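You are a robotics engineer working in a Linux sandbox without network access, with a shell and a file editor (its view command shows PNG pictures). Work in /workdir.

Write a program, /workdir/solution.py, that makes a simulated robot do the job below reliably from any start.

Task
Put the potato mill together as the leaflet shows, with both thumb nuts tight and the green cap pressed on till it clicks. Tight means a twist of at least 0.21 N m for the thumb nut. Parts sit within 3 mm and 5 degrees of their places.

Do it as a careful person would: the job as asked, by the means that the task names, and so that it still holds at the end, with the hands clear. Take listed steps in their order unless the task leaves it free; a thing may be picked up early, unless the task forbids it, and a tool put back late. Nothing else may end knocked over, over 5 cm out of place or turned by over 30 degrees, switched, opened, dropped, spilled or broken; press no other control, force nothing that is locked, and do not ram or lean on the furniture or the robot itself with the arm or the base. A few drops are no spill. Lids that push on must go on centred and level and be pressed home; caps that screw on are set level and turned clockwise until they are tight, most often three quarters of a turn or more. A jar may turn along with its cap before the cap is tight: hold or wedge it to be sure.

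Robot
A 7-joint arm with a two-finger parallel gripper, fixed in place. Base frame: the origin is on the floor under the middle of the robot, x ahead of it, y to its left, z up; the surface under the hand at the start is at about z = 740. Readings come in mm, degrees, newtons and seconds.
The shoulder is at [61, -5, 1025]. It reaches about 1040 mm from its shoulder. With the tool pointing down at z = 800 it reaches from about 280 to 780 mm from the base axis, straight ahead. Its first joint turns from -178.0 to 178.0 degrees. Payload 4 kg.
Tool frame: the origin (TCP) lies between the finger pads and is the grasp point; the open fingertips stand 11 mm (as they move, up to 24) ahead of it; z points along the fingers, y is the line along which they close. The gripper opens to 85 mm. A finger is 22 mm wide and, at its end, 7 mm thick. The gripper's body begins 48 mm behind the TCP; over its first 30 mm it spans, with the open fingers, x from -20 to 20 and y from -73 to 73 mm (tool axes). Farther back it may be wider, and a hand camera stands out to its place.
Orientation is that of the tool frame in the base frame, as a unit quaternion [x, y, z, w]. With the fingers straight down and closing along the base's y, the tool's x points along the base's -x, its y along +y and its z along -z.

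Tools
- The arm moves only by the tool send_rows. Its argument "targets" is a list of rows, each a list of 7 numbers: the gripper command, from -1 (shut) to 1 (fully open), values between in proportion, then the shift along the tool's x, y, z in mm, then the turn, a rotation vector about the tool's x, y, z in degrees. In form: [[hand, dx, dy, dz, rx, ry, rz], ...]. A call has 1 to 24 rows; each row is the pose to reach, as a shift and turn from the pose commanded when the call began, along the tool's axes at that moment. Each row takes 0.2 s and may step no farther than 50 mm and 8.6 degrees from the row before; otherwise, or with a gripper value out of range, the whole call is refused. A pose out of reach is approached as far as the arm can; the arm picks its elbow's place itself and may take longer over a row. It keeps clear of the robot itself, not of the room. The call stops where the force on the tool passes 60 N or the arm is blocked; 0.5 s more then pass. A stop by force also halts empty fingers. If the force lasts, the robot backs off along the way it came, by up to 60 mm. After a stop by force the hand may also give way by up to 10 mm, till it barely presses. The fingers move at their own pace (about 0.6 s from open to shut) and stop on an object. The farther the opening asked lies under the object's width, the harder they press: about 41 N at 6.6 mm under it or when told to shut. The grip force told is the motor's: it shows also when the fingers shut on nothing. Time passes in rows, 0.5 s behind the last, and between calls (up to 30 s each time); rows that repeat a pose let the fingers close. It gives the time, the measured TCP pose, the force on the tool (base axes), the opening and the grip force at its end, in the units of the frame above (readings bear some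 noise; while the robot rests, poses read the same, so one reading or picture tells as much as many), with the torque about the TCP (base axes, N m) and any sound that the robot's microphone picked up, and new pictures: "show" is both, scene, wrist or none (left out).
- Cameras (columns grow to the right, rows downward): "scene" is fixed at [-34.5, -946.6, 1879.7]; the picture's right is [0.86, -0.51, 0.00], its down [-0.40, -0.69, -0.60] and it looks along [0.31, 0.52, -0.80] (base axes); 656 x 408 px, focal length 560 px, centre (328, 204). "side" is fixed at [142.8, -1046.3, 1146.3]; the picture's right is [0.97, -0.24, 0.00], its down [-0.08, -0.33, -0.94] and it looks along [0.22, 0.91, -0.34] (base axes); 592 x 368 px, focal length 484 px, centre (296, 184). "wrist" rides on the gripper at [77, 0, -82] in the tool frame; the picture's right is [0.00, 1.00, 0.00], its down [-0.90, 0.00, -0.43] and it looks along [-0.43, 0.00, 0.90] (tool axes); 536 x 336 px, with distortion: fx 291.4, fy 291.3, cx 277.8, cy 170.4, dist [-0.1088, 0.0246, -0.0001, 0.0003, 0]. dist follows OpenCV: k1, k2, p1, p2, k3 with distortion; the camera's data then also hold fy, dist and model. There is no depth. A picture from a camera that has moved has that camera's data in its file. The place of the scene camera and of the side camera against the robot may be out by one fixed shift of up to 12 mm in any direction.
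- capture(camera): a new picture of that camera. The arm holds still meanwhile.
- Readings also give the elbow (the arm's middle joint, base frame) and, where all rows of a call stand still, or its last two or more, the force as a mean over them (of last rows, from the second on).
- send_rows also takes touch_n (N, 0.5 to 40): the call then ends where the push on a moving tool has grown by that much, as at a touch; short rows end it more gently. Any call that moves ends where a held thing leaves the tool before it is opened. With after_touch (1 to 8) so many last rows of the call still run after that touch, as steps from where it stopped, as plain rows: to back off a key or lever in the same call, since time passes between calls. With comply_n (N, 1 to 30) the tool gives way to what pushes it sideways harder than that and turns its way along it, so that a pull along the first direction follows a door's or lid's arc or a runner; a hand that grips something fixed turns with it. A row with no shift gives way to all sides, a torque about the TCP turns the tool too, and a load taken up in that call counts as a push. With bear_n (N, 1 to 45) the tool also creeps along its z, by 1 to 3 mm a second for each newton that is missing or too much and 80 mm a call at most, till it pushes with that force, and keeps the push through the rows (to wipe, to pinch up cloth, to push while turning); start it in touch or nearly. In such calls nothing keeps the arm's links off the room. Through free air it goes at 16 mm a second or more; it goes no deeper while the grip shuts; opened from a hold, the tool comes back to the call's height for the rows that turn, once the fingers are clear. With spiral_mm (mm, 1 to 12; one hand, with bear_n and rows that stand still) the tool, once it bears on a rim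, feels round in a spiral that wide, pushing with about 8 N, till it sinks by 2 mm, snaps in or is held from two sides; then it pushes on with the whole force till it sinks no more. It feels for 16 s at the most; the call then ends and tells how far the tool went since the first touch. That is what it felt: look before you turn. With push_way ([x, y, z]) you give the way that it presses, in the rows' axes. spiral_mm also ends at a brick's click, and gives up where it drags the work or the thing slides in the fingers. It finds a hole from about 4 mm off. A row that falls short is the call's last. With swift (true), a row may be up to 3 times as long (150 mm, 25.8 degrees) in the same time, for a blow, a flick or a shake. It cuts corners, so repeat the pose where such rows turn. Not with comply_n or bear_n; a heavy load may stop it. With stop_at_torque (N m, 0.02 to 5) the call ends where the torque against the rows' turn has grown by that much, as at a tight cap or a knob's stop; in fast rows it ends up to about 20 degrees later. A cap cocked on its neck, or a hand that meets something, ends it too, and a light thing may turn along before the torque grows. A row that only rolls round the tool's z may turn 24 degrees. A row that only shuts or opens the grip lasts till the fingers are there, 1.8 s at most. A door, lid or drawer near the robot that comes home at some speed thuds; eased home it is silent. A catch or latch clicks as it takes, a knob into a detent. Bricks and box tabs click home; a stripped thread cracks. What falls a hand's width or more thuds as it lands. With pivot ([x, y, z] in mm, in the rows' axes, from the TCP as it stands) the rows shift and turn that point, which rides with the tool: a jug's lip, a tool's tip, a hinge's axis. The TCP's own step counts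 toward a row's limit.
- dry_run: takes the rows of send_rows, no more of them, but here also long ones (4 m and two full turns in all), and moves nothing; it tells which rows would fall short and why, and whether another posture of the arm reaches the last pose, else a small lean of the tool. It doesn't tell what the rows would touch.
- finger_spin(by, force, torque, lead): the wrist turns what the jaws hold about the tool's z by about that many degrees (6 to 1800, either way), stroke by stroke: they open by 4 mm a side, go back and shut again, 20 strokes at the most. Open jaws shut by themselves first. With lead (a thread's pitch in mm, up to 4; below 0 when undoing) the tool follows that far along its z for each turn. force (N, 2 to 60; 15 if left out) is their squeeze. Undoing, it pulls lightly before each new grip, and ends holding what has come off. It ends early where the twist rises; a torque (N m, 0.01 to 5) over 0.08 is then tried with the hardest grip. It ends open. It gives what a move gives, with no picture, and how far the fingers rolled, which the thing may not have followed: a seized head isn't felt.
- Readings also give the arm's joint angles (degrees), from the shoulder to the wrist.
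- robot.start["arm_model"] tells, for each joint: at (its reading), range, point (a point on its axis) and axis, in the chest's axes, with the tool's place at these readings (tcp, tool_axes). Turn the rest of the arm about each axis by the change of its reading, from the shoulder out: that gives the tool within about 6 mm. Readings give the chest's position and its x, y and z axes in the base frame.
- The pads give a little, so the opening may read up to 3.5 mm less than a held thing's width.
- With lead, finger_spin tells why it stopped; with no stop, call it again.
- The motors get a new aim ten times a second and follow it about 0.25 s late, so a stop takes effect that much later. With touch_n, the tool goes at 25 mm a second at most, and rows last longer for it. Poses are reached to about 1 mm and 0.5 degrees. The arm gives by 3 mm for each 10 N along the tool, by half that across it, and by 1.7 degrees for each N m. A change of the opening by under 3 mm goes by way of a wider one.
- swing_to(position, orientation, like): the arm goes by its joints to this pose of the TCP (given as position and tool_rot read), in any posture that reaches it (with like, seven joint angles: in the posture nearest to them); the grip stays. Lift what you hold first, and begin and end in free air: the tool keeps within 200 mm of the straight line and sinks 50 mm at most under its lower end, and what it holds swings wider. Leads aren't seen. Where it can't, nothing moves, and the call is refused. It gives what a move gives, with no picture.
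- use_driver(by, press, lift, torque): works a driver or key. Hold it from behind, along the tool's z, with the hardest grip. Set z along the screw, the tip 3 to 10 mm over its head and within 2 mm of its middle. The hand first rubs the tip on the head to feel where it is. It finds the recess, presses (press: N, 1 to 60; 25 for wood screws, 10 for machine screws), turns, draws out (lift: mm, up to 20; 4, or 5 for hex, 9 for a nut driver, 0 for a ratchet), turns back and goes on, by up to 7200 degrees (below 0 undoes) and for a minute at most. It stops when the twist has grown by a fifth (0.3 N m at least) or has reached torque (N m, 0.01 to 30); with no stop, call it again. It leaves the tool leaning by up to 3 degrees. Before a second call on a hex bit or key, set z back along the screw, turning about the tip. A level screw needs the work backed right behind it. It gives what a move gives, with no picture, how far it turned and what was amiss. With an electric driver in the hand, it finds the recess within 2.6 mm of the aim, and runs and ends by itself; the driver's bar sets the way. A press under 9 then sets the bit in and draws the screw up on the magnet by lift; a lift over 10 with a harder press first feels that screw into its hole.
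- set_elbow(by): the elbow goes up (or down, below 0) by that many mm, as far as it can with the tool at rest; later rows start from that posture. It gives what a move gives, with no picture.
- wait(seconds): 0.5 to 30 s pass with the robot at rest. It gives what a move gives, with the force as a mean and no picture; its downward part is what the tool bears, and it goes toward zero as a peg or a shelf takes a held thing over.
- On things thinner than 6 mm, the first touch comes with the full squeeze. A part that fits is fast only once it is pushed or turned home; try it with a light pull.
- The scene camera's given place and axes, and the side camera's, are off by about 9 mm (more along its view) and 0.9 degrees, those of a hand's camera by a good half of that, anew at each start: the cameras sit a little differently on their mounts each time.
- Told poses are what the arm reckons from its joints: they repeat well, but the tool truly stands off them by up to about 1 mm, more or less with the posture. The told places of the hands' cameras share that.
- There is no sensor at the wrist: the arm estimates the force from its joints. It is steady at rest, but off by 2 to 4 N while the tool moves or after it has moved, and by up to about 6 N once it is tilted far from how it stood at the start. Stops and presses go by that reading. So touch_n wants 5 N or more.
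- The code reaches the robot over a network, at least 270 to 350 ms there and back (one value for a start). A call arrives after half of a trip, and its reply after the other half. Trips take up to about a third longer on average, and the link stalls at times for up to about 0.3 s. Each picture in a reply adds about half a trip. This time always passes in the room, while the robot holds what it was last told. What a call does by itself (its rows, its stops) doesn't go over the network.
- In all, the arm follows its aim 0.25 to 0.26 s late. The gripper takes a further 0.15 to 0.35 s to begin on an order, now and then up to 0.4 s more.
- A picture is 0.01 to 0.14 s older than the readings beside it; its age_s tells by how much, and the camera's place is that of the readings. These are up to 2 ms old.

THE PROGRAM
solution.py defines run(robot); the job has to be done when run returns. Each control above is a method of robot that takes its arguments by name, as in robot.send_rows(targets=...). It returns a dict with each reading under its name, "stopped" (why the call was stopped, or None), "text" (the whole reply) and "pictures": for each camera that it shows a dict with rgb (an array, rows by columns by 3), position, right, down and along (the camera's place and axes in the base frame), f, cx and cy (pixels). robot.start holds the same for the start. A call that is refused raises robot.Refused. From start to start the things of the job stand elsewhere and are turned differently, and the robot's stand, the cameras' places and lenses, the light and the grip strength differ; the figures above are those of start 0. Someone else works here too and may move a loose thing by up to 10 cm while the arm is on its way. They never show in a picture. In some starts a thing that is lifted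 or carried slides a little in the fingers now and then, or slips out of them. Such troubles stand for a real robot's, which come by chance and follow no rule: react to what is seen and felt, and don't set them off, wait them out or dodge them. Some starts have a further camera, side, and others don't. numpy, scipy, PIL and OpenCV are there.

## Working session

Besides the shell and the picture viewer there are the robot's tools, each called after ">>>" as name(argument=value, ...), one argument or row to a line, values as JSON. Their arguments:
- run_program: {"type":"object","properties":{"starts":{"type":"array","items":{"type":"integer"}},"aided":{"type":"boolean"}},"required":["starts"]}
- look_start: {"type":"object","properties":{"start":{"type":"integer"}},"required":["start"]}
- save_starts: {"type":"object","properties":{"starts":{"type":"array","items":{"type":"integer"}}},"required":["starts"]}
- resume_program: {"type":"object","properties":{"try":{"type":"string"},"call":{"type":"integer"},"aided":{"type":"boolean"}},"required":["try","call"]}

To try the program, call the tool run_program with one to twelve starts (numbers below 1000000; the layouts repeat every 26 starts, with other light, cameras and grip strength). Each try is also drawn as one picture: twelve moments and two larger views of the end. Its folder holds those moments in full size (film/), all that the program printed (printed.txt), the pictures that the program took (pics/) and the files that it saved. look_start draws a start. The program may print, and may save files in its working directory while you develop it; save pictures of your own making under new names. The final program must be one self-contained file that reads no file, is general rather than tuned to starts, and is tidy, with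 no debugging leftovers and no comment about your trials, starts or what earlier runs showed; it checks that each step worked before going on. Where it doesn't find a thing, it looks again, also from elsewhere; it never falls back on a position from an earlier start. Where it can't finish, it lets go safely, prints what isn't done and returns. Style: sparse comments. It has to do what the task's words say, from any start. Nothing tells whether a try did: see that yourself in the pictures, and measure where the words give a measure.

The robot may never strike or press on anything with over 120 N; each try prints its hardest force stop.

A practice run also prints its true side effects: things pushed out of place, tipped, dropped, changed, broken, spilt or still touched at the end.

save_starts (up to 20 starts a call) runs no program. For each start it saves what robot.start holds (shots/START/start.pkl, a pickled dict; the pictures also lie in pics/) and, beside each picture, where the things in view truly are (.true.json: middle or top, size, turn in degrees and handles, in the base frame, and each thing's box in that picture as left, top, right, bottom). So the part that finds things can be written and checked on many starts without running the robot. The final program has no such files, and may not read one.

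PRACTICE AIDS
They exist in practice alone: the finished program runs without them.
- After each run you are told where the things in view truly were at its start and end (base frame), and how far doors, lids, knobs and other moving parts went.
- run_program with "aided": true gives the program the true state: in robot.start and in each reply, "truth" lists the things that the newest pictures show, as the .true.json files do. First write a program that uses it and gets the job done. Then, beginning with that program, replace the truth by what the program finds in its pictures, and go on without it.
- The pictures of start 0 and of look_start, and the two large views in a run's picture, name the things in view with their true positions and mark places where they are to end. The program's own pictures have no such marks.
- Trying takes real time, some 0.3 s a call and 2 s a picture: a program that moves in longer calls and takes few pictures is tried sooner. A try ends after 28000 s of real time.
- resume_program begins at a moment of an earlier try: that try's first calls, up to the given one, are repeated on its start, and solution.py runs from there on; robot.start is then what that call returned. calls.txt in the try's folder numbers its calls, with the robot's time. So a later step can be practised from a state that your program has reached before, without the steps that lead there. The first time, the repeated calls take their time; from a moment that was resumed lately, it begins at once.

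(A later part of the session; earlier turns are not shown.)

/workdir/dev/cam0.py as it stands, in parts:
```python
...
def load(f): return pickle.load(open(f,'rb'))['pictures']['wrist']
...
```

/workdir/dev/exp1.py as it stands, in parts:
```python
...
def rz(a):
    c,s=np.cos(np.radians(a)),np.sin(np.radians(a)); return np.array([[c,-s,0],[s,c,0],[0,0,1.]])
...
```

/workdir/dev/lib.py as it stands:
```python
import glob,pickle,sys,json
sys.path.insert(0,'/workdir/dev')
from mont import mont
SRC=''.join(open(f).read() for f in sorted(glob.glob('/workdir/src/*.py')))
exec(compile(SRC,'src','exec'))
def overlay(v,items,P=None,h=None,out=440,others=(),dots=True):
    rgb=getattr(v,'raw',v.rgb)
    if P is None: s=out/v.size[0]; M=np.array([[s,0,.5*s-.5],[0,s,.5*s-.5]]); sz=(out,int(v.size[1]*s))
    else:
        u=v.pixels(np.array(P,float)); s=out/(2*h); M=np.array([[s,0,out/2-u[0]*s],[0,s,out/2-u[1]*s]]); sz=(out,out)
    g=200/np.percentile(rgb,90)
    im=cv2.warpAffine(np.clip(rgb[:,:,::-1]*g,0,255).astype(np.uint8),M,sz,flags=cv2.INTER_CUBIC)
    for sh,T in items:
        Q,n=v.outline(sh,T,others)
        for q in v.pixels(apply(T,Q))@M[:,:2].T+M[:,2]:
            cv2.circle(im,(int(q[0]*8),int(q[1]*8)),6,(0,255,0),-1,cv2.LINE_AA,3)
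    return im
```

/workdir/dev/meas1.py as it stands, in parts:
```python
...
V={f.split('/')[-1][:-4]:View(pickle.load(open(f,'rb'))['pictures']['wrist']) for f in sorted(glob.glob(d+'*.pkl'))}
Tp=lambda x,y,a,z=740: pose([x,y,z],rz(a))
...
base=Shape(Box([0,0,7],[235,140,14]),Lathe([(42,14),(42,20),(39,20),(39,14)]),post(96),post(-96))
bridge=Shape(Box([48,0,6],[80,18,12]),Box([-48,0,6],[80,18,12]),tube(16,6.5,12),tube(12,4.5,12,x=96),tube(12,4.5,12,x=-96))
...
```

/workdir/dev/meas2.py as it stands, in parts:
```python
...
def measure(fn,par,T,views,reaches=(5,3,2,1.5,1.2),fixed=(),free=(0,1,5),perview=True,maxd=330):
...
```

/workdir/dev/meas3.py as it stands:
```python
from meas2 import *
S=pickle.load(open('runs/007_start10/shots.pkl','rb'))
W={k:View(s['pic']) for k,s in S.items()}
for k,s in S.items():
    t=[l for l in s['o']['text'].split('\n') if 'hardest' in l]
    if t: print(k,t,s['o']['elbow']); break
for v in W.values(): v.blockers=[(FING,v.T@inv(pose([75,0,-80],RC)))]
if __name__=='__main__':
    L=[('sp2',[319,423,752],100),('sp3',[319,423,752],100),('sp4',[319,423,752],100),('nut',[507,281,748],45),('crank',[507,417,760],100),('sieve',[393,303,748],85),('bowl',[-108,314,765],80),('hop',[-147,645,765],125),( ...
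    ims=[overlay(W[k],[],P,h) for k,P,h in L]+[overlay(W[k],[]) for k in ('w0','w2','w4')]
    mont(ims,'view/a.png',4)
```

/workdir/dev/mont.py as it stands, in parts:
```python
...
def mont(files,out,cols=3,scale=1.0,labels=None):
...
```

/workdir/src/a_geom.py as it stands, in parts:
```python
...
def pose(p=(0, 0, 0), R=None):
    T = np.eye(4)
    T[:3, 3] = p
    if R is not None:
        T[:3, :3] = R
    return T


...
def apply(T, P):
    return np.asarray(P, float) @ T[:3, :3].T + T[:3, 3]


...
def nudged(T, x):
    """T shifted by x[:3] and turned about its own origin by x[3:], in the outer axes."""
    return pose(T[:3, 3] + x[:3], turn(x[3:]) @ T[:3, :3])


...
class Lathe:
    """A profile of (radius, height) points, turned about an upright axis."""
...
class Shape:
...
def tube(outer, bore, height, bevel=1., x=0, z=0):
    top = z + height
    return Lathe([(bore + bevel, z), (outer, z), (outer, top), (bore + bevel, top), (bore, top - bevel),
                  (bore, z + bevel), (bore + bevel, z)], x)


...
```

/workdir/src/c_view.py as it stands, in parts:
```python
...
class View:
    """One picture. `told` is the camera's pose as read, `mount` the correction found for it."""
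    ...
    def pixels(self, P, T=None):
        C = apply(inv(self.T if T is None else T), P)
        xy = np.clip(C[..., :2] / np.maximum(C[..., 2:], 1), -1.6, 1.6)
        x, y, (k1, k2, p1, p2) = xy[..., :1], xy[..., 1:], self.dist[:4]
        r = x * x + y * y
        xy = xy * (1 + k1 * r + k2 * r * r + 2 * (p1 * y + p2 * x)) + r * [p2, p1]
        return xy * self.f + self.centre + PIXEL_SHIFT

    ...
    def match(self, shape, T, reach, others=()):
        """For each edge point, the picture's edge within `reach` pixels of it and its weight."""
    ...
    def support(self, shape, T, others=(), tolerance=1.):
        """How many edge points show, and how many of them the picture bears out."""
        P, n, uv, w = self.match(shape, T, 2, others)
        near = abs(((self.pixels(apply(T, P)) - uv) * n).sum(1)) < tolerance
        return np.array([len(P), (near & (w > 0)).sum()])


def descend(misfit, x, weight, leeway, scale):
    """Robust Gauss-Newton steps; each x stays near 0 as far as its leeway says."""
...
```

View /workdir/view/a.png

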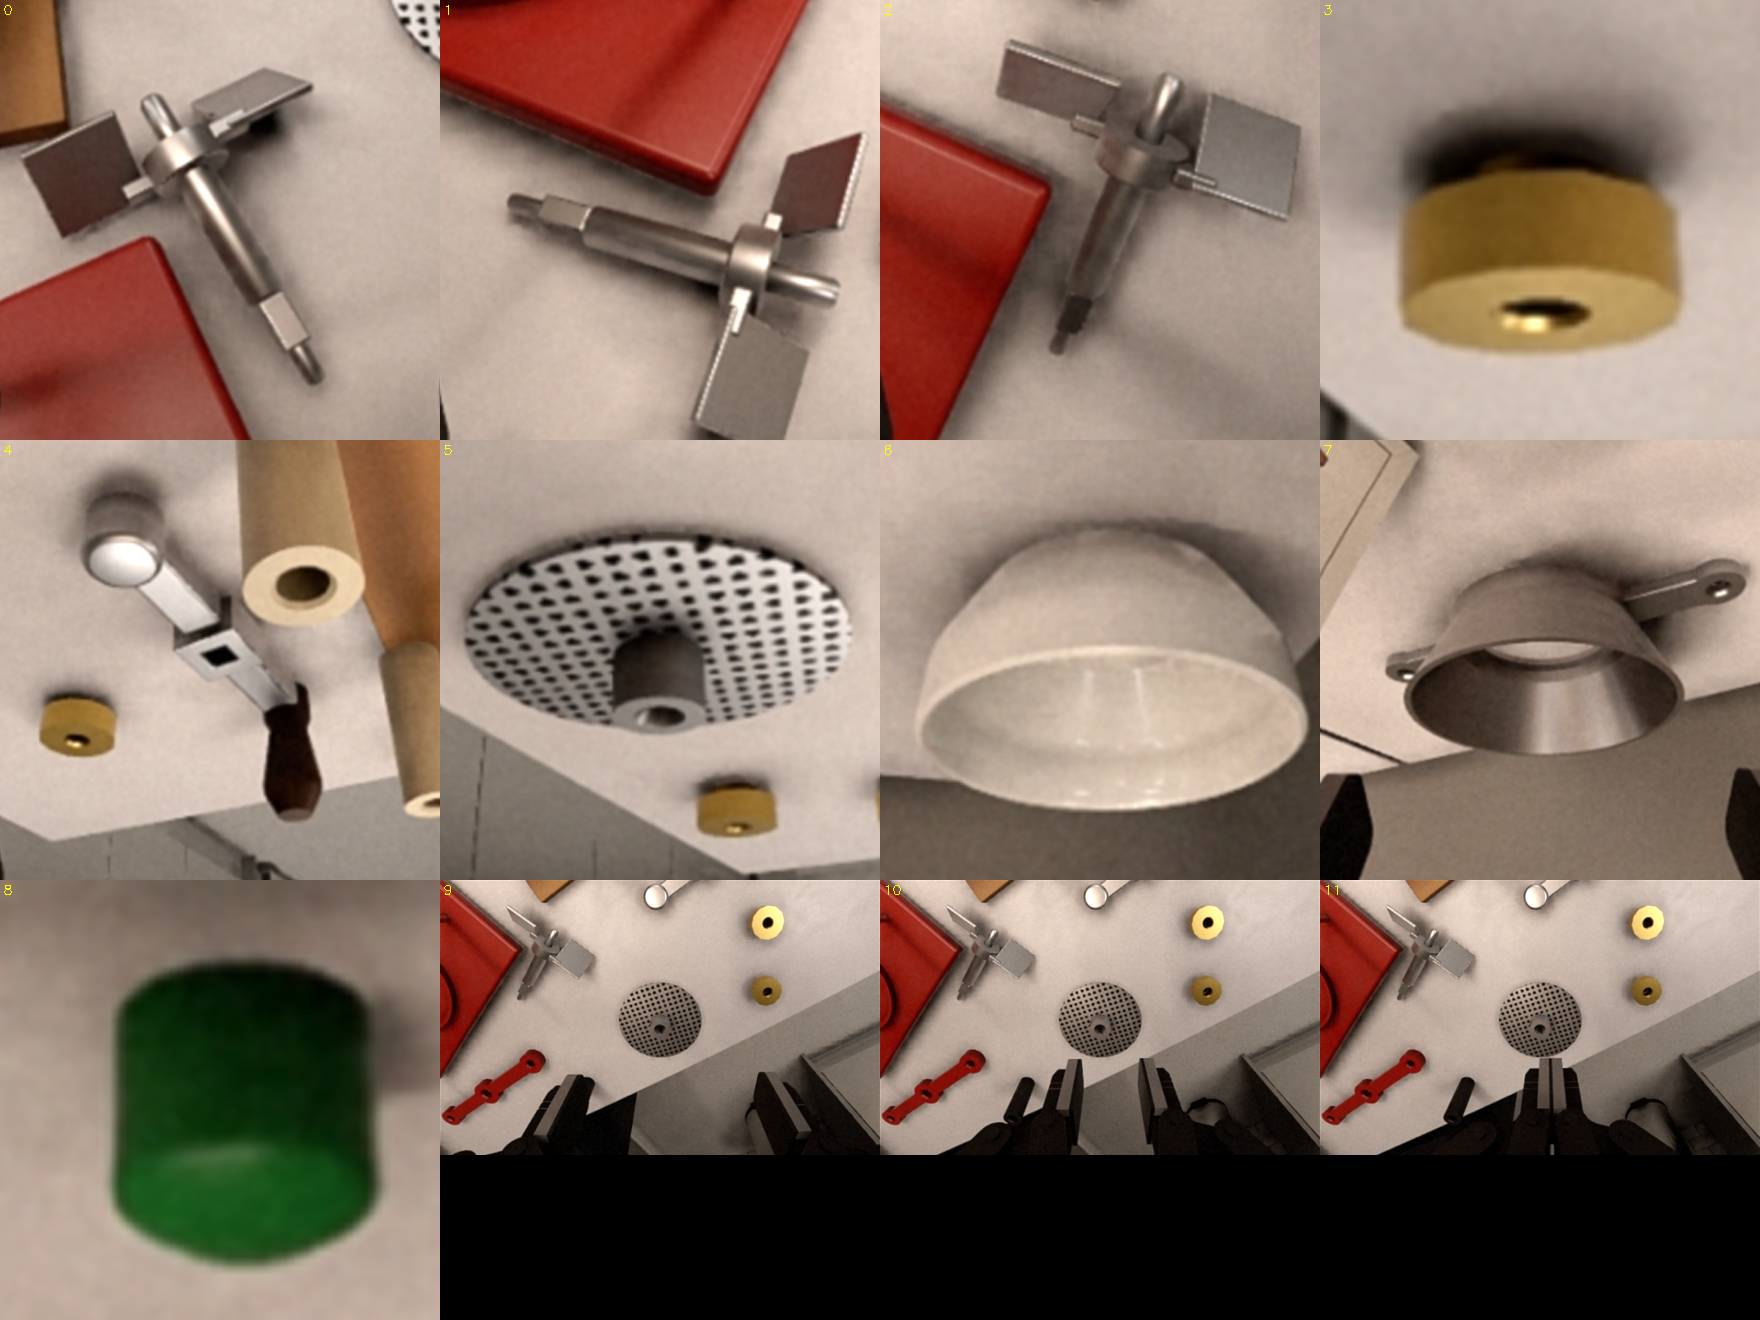

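```bash
cd /workdir; cat > dev/meas4.py <<'E'
from meas3 import *
import meas1
for s in pickle.load(open('runs/006_start10/survey.pkl','rb')):
    if 'dist' in s['pic']: W['s%d'%len(W)]=View(s['pic'])
for k in ('r1','r2','r3','r4','r5','w1','w2','w3','w4'): W.pop(k)
P=lambda **k:type('p',(),k)
B=Shape(*base(P(t=14,ro=46.5,ri=43.5,h=20,pr=4,cz=160,tr=3,top=162,px=94)))
things={'base':(B,Tp(191,483,14)),'br':(Shape(*bridge(P(t=12,w=17,mr=17,mb=6.6,bv=1.8,er=14,eb=4.5,x=94))),Tp(136,336,-178)),'b':(Shape(tube(10,4.5,60)),Tp(264,276,0)),'c':(Shape(tube(10,4.5,52)),Tp(434,466,0,750)),'c2':(Shape(tube(10,4.5,52)),Tp(542,471,0,750)),
'n':(Shape(tube(14.8,4.2,11,z=4)),Tp(507,281,0)),'n2':(Shape(tube(14.8,4.2,11,z=4)),Tp(533,344,0)),'h':(Shape(Lathe([(50,10),(69,52),(65.5,52),(47,10),(50,10)])),Tp(-147,645,0))}
def calib(V,things,reaches=(10,6,4,3,2,1.5)):
    x=np.zeros(6)
    for reach in reaches:
        seen=[(v,T,*v.match(sh,T,reach)) for v in V.values() for sh,T in things.values()]
        seen=[s for s in seen if len(s[2])>10]
        def f(x):
            D=nudged(np.eye(4),x)
            return np.hstack([((v.pixels(apply(T,P),v.told@D)-uv)*n).sum(1) for v,T,P,n,uv,w in seen])
        x=descend(f,x,np.hstack([s[-1] for s in seen]),np.full(6,5.),.4*reach)
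        for v in V.values(): v.T=v.told@nudged(np.eye(4),x)
    print(x.round(2))
calib(W,things)
vs=list(W.values()); ims=[]
def nut(p): return [Lathe([(4.3,0),(p.br,0),(p.br,p.bh),(p.r,p.bh),(p.r,p.h),(5.3,p.h),(4.3,p.h-1),(4.3,0)])]
def cap(p): return [Lathe([(0,0),(p.r,0),(p.r,p.h1),(p.r2,p.h2),(p.r3,18),(0,18)])]
def bowl(p): return [Lathe([(0,0),(p.r0,0),(p.r1,p.z1),(p.r,p.h),(p.ri,p.h),(p.r1-3,p.z1),(p.rb,p.zb),(0,p.zb)])]
def spindle(p): return [Lathe([(0,0),(p.pt,0),(p.pr,2),(p.pr,p.h0),(p.hr,p.h0),(p.hr,p.h1),(p.sr,p.h1),(p.sr,p.s1),(0,p.s1)]),Box([0,0,(p.s1+p.q1)/2],[p.q,p.q,p.q1-p.s1]),Lathe([(p.tr,p.q1),(p.tr,p.top-1.5),(p.tt,p.top),(0,p.top)])]+[Box([k*(p.b0+p.b1)/2,k*p.by,p.bz],[p.b1-p.b0,p.bw,2],rx(k*p.ba)) for k in(1,-1)]
def show1(res,names,h=None):
    sh,Ts,views=res; out=[]
    for n in names:
        i=views.index(n); c=apply(Ts[i],sh.middle); out.append(overlay(views[i],[(sh,Ts[i])],c,h or 1.15*sh.radius*291/norm(c-views[i].T[:3,3])))
    return out
ims+=show1(measure(nut,dict(r=14.8,h=15,br=8,bh=4),Tp(507,281,0),vs,free=(0,1)),[W['nut']])
ims+=show1(measure(cap,dict(r=10,h1=15,r2=8.5,h2=17,r3=4),Tp(-161,484,0),vs,free=(0,1),maxd=400),[W['cap']])
ims+=show1(measure(bowl,dict(r0=40,r1=57,z1=30,r=60,h=52,ri=57,rb=38,zb=3),Tp(-108,314,0),vs,free=(0,1),maxd=500),[W['bowl']])
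ims+=show1(measure(hopper,dict(a=39,o=50,zo=10,r=69,h=52,ri=65.5,k=47.5,zk=10,zl=3,e0=0,e1=8,w=20,er=13,eb=4.6,x=94),Tp(-147,645,-94),vs,maxd=500),[W['hop']])
measure(sieve,dict(r=46,t=3,hr=11,h=19,b=4.5,bv=1.3),Tp(393,303,0),vs,free=(0,1))
measure(stand,dict(t=10),Tp(465,528,0),vs,maxd=500)
par=dict(pt=3,pr=4,h0=17,hr=12,h1=26,sr=6,s1=69,q=8.5,q1=83,tr=3,tt=2.2,top=95,b0=13,b1=42,by=0,bz=12,bw=30,ba=45)
r=measure(spindle,par,Tp(222,-105,73),list(V.values()),reaches=(6,4,3,2,1.5))
ims+=show1(r,[V['spindle_-17_30']])
sh=r[0]; best=None
for yaw in range(0,360,10):
  for roll in (-15,0,15):
    R=rz(yaw)@rx(97)@rz(roll); T=pose(np.array([319,423,749])-R@[0,0,47.5],R)
    s=sum(W[k].support(sh,T,tolerance=2) for k in('sp2','sp3','sp4'))
    if best is None or s[1]/s[0]>best[0]: best=(s[1]/s[0],T,yaw,roll)
T=fit(sh,best[1],[W[k] for k in('sp2','sp3','sp4')],[5]*6,(10,8,6,4,3,2)); print(best[2:],T.round(2))
r=measure(spindle,par,T,vs,free=range(6),maxd=300); print(r[1][0].round(3))
ims+=show1(r,[W[k] for k in('sp2','sp3','sp4')])
mont(ims,'view/a.png',4)
E
python dev/meas4.py
```

```text
sp3 ['hardest press of base, trunk or arm so far: 54 N'] [378.0, 127.9, 1268.0]
[ 0.87 -3.22 -2.39  0.13 -0.37  0.77]
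nut 6 views {'r': 14.7, 'h': 14.5, 'br': 8.5, 'bh': 4.4} pose [ 1.2 -0.8] viewshift [0.36 0.29 0.17]
cap 3 views {'r': 10.0, 'h1': 15.0, 'r2': 8.5, 'h2': 17.0, 'r3': 4.0} pose [0. 0.] viewshift [0. 0. 0.]
bowl 2 views {'r0': 41.1, 'r1': 56.8, 'z1': 28.6, 'r': 59.9, 'h': 52.0, 'ri': 58.2, 'rb': 38.8, 'zb': 3.3} pose [ 0.4 -0.7] viewshift [0.01 0.09 0.04]
hopper 2 views {'a': 39.9, 'o': 50.4, 'zo': 9.8, 'r': 65.5, 'h': 51.9, 'ri': 65.3, 'k': 47.9, 'zk': 10.0, 'zl': 2.9, 'e0': -0.4, 'e1': 7.6, 'w': 20.0, 'er': 12.8, 'eb': 4.7, 'x': 94.0} pose [ 2.6 -2.2 -0.5] viewshift [0.05 0.01 0.15]
sieve 6 views {'r': 46.1, 't': 2.3, 'hr': 11.0, 'h': 18.6, 'b': 6.0, 'bv': 0.0} pose [ 0.4 -1.5] viewshift [0.4  0.38 0.36]
stand 4 views {'t': 9.1} pose [ 1.2 -1.3  0.2] viewshift [0.25 0.12 0.19]
spindle 12 views {'pt': 3.0, 'pr': 4.0, 'h0': 15.4, 'hr': 11.8, 'h1': 26.0, 'sr': 5.9, 's1': 69.4, 'q': 7.8, 'q1': 82.7, 'tr': 3.0, 'tt': 2.2, 'top': 94.3, 'b0': 13.1, 'b1': 41.7, 'by': -0.0, 'bz': 12.4, 'bw': 28.8, 'ba': 41.1} pose [ 0.3 -0.1 -0.7] viewshift [0.16 0.38 0.31]
(290, 0) [[ 3.3000e-01 -1.1000e-01 -9.4000e-01  3.6387e+02]
 [-9.4000e-01 -9.0000e-02 -3.2000e-01  4.3616e+02]
 [-5.0000e-02  9.9000e-01 -1.3000e-01  7.5503e+02]
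 [ 0.0000e+00  0.0000e+00  0.0000e+00  1.0000e+00]]
spindle 7 views {'pt': 3.0, 'pr': 4.0, 'h0': 17.0, 'hr': 12.0, 'h1': 26.0, 'sr': 6.0, 's1': 69.0, 'q': 8.5, 'q1': 83.0, 'tr': 3.0, 'tt': 2.2, 'top': 95.0, 'b0': 13.0, 'b1': 42.0, 'by': 0.0, 'bz': 12.0, 'bw': 30.0, 'ba': 45.0} pose [0. 0. 0. 0. 0. 0.] viewshift [0. 0. 0.]
[[ 3.28000e-01 -1.08000e-01 -9.38000e-01  3.63875e+02]
 [-9.43000e-01 -8.60000e-02 -3.20000e-01  4.36163e+02]
 [-4.70000e-02  9.90000e-01 -1.30000e-01  7.55034e+02]
 [ 0.00000e+00  0.00000e+00  0.00000e+00  1.00000e+00]]
```

View /workdir/view/a.png

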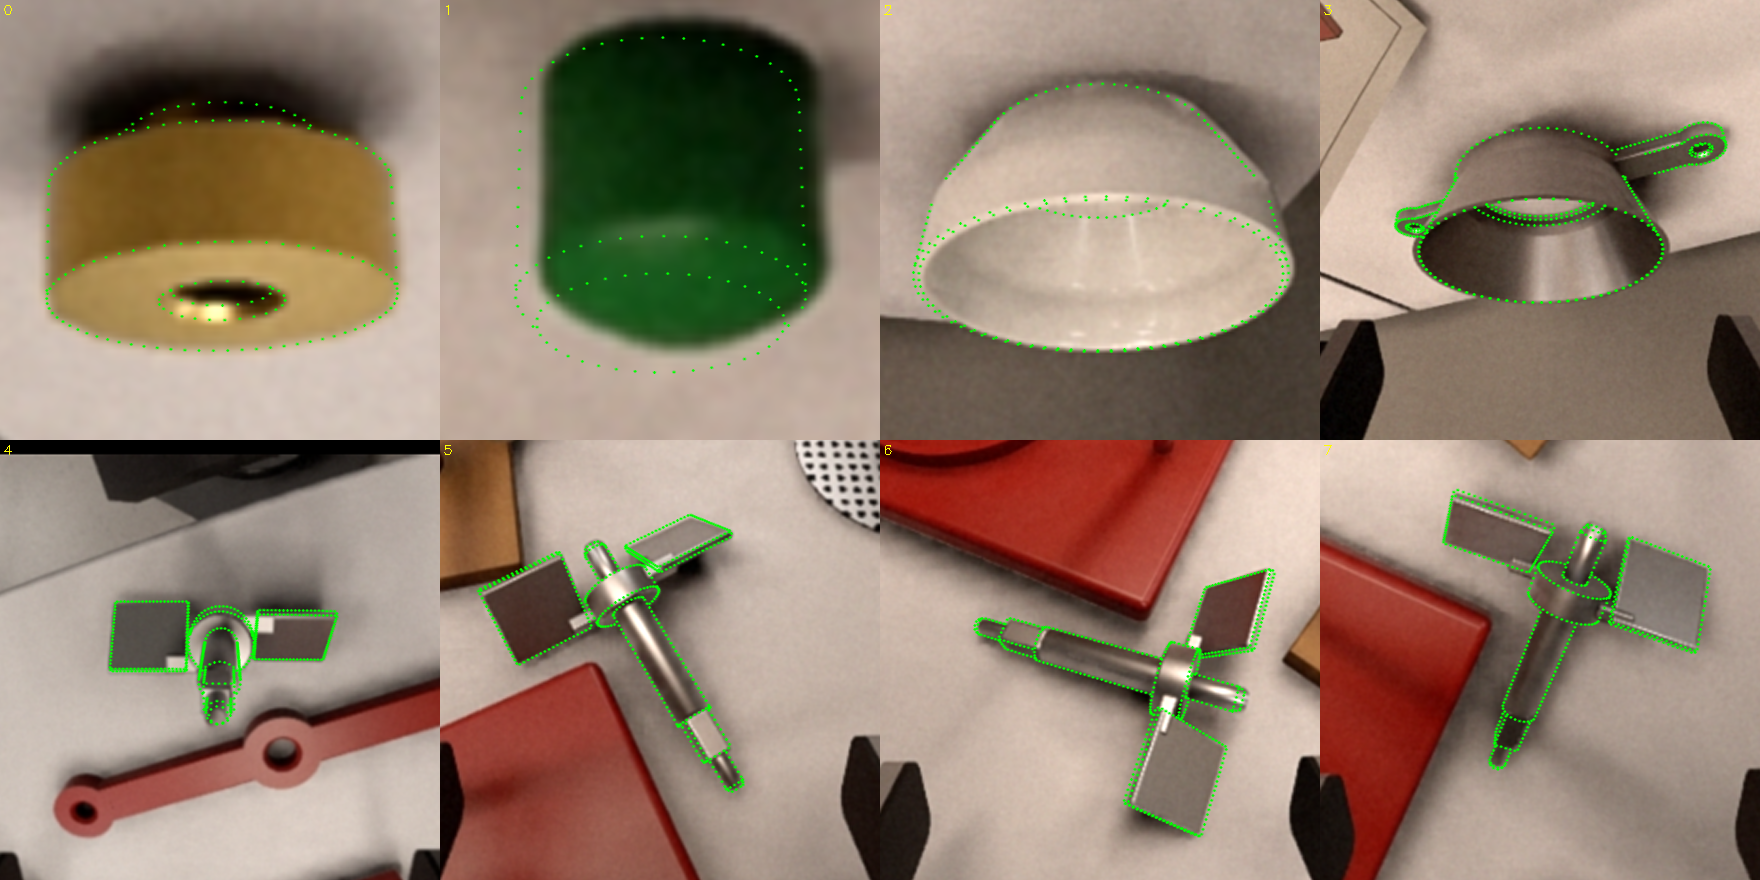

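```bash
cd /workdir && ls && ls src dev runs && wc -l src/* dev/* && cat src/a_geom.py
```

```text
dev
pics
runs
shots
solution.py
src
start0
view
dev:
base0.py
cam0.py
exp1.py
lib.py
meas1.py
meas2.py
meas3.py
meas4.py
mont.py
s2.py
survey.py

runs:
002_start1
004_start0
005_start0
006_start1
006_start10
006_start11
006_start2
007_start10

src:
a_geom.py
b_parts.py
c_view.py
  204 src/a_geom.py
    1 src/b_parts.py
  100 src/c_view.py
   26 dev/base0.py
   13 dev/cam0.py
   53 dev/exp1.py
   17 dev/lib.py
   30 dev/meas1.py
   80 dev/meas2.py
   11 dev/meas3.py
   50 dev/meas4.py
   16 dev/mont.py
   17 dev/s2.py
   12 dev/survey.py
  630 total
"""Assembles the potato mill. Lengths are in mm, angles in degrees, poses are 4x4 matrices."""
import itertools

import cv2
import numpy as np
from scipy import ndimage
from scipy.spatial import ConvexHull
from scipy.spatial.transform import Rotation

X, Y, Z = np.eye(3)
norm = np.linalg.norm


# ---------------------------------------------------------------- geometry

def unit(v):
    v = np.asarray(v, float)
    return v / (norm(v, axis=-1, keepdims=True) + 1e-12)


def turn(vec):
    return cv2.Rodrigues(np.radians(np.asarray(vec, float)))[0]


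def turn_of(R):
    return Rotation.from_matrix(R).as_rotvec(degrees=True)


def rx(a):
    return turn([a, 0, 0])


def ry(a):
    return turn([0, a, 0])


def rz(a):
    return turn([0, 0, a])


def pose(p=(0, 0, 0), R=None):
    T = np.eye(4)
    T[:3, 3] = p
    if R is not None:
        T[:3, :3] = R
    return T


def inv(T):
    return pose(-T[:3, :3].T @ T[:3, 3], T[:3, :3].T)


def apply(T, P):
    return np.asarray(P, float) @ T[:3, :3].T + T[:3, 3]


def shifted(T, d):
    return pose(d) @ T


def nudged(T, x):
    """T shifted by x[:3] and turned about its own origin by x[3:], in the outer axes."""
    return pose(T[:3, 3] + x[:3], turn(x[3:]) @ T[:3, :3])


def bearing(v):
    return np.degrees(np.arctan2(v[1], v[0]))


def angle(a, b):
    return np.degrees(np.arccos(np.clip(unit(a) @ unit(b), -1, 1)))


def wrap(a, period=360):
    return (a + period / 2) % period - period / 2


def align(a, b):
    """The smallest turn that takes direction a to b."""
    axis = np.cross(a, b)
    return turn(unit(axis if norm(axis) > 1e-9 else np.cross(a, [.6, .8, 0])) * angle(a, b))


def spread(length, step, most=400):
    n = int(np.clip(length / step, 1, most))
    return (np.arange(n) + .5) / n


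class Lathe:
    """A profile of (radius, height) points, turned about an upright axis."""

    def __init__(self, profile, x=0):
        p = np.array(profile, float)
        self.a, self.b, self.at = p[:-1], p[1:], x * X
        way = unit(self.b - self.a)
        sharp = (way * np.roll(way, 1, 0)).sum(1) < .9
        self.rings = [r for r in np.vstack([self.a[sharp], p[-1:][:int(any(p[0] != p[-1]))]]) if r[0] > 0]
        rise = np.where(self.b[:, 1] == self.a[:, 1], .005, self.b[:, 1] - self.a[:, 1])
        self.rise, self.slope = rise, (self.b[:, 0] - self.a[:, 0]) / rise

    def blocks(self, P, D):
        P = P - self.at
        r, k = self.a[:, 0] + self.slope * (P[:, 2:] - self.a[:, 1]), self.slope * D[:, 2:]
        a = (D[:, :2] ** 2).sum(1)[:, None] - k * k + 1e-12
        b = (P[:, :2] * D[:, :2]).sum(1)[:, None] - r * k
        disc = b * b - a * ((P[:, :2] ** 2).sum(1)[:, None] - r * r)
        t = (-b + np.sqrt(abs(disc)) * np.array([1, -1])[:, None, None]) / a
        s = (P[:, 2:] + t * D[:, 2:] - self.a[:, 1]) / self.rise
        return ((disc > 0) & (t > .4) & (s >= 0) & (s <= 1)).any((0, 2))

    def edges(self, eye, step):
        P, T = [], []
        for r, z in self.rings:
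            t = 2 * np.pi * spread(2 * np.pi * r, step, 70)
            P.append(np.c_[r * np.cos(t), r * np.sin(t), z + 0 * t])
            T.append(np.c_[-np.sin(t), np.cos(t), 0 * t])
        e = eye - self.at
        for a, b, k in zip(self.a, self.b, self.slope):
            c = (a[0] + k * (e[2] - a[1])) / (norm(e[:2]) + 1e-9)
            if abs(c) < .99 and norm(b - a) > step:
                s = a + (b - a) * spread(norm(b - a), step, 30)[:, None]
                for t in np.arctan2(e[1], e[0]) + np.arccos(c) * np.array([1, -1]):
                    M = np.array([[np.cos(t), np.sin(t), 0], Z])
                    P.append(s @ M)
                    T.append(np.tile(unit(b - a) @ M, (len(s), 1)))
        return np.vstack(P) + self.at, np.vstack(T)

    def skin(self, step):
        out = []
        for a, b in zip(self.a, self.b):
            for r, z in np.linspace(a, b, int(norm(b - a) / step) + 2):
                t = 2 * np.pi * spread(2 * np.pi * r, min(step, r + .1))
                out.append(np.c_[r * np.cos(t), r * np.sin(t), z + 0 * t])
        return np.vstack(out) + self.at

    def covers(self, P):
        r = norm((P - self.at)[:, :2], axis=1)
        z = np.r_[self.a[:, 1], self.b[:, 1]]
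        return (r < self.a[:, 0].max() - .2) & (P[:, 2] > z.min() - .1) & (P[:, 2] < z.max() + .1)


class Box:
    def __init__(self, centre, size, R=None):
        self.T, self.half = pose(centre, R), np.array(size) / 2

    def local(self, P):
        return (P - self.T[:3, 3]) @ self.T[:3, :3]

    def blocks(self, P, D):
        P, D = self.local(P), D @ self.T[:3, :3] + 1e-12
        t0, t1 = (-self.half - P) / D, (self.half - P) / D
        return np.minimum(np.maximum(t0, t1).min(1), 1e4) > np.maximum(np.minimum(t0, t1).max(1), 0) + .2

    def edges(self, eye, step):
        P, T = [], []
        for i, u, v in itertools.product(range(3), (-1, 1), (-1, 1)):
            s = 2 * spread(2 * self.half[i], step, 40) - 1
            P.append(np.roll(np.c_[s, u + 0 * s, v + 0 * s], i, 1) * self.half)
            T.append(np.tile(self.T[:3, i], (len(s), 1)))
        return apply(self.T, np.vstack(P)), np.vstack(T)

    def skin(self, step):
        axes = [np.linspace(-h, h, int(2 * h / step) + 2) for h in self.half]
        P = np.stack(np.meshgrid(*axes), -1).reshape(-1, 3)
        return apply(self.T, P[(abs(P) > self.half - 1e-6).any(1)])

    def covers(self, P):
        return (abs(self.local(P)) < self.half + .1).all(1)

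    def gap(self, P):
        d = abs(self.local(P)) - self.half
        return norm(np.maximum(d, 0), axis=1) + np.minimum(d.max(1), 0)


class Shape:
    def __init__(self, *solids):
        self.solids = solids
        self.cloud = np.vstack([s.skin(5) for s in solids])
        self.middle = (self.cloud.min(0) + self.cloud.max(0)) / 2
        self.radius = norm(self.cloud - self.middle, axis=1).max()

    def hides(self, P, eye):
        return np.any([s.blocks(P, unit(eye - P)) for s in self.solids], 0)

    def edges(self, eye, step):
        """Points and tangents of the edges and outlines that show from eye."""
        found = []
        for s in self.solids:
            P, T = s.edges(eye, step)
            keep = ~np.any([o.covers(P) & (o is not s) for o in self.solids], 0)
            found.append(np.c_[P, T][keep])
        found = np.vstack(found)
        found = found[~self.hides(found[:, :3], eye)]
        return found[:, :3], found[:, 3:]


def tube(outer, bore, height, bevel=1., x=0, z=0):
    top = z + height
    return Lathe([(bore + bevel, z), (outer, z), (outer, top), (bore + bevel, top), (bore, top - bevel),
                  (bore, z + bevel), (bore + bevel, z)], x)


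def rod(radius, low, high, x=0):
    return Lathe([(0, low), (radius, low), (radius, high), (0, high)], x)
```

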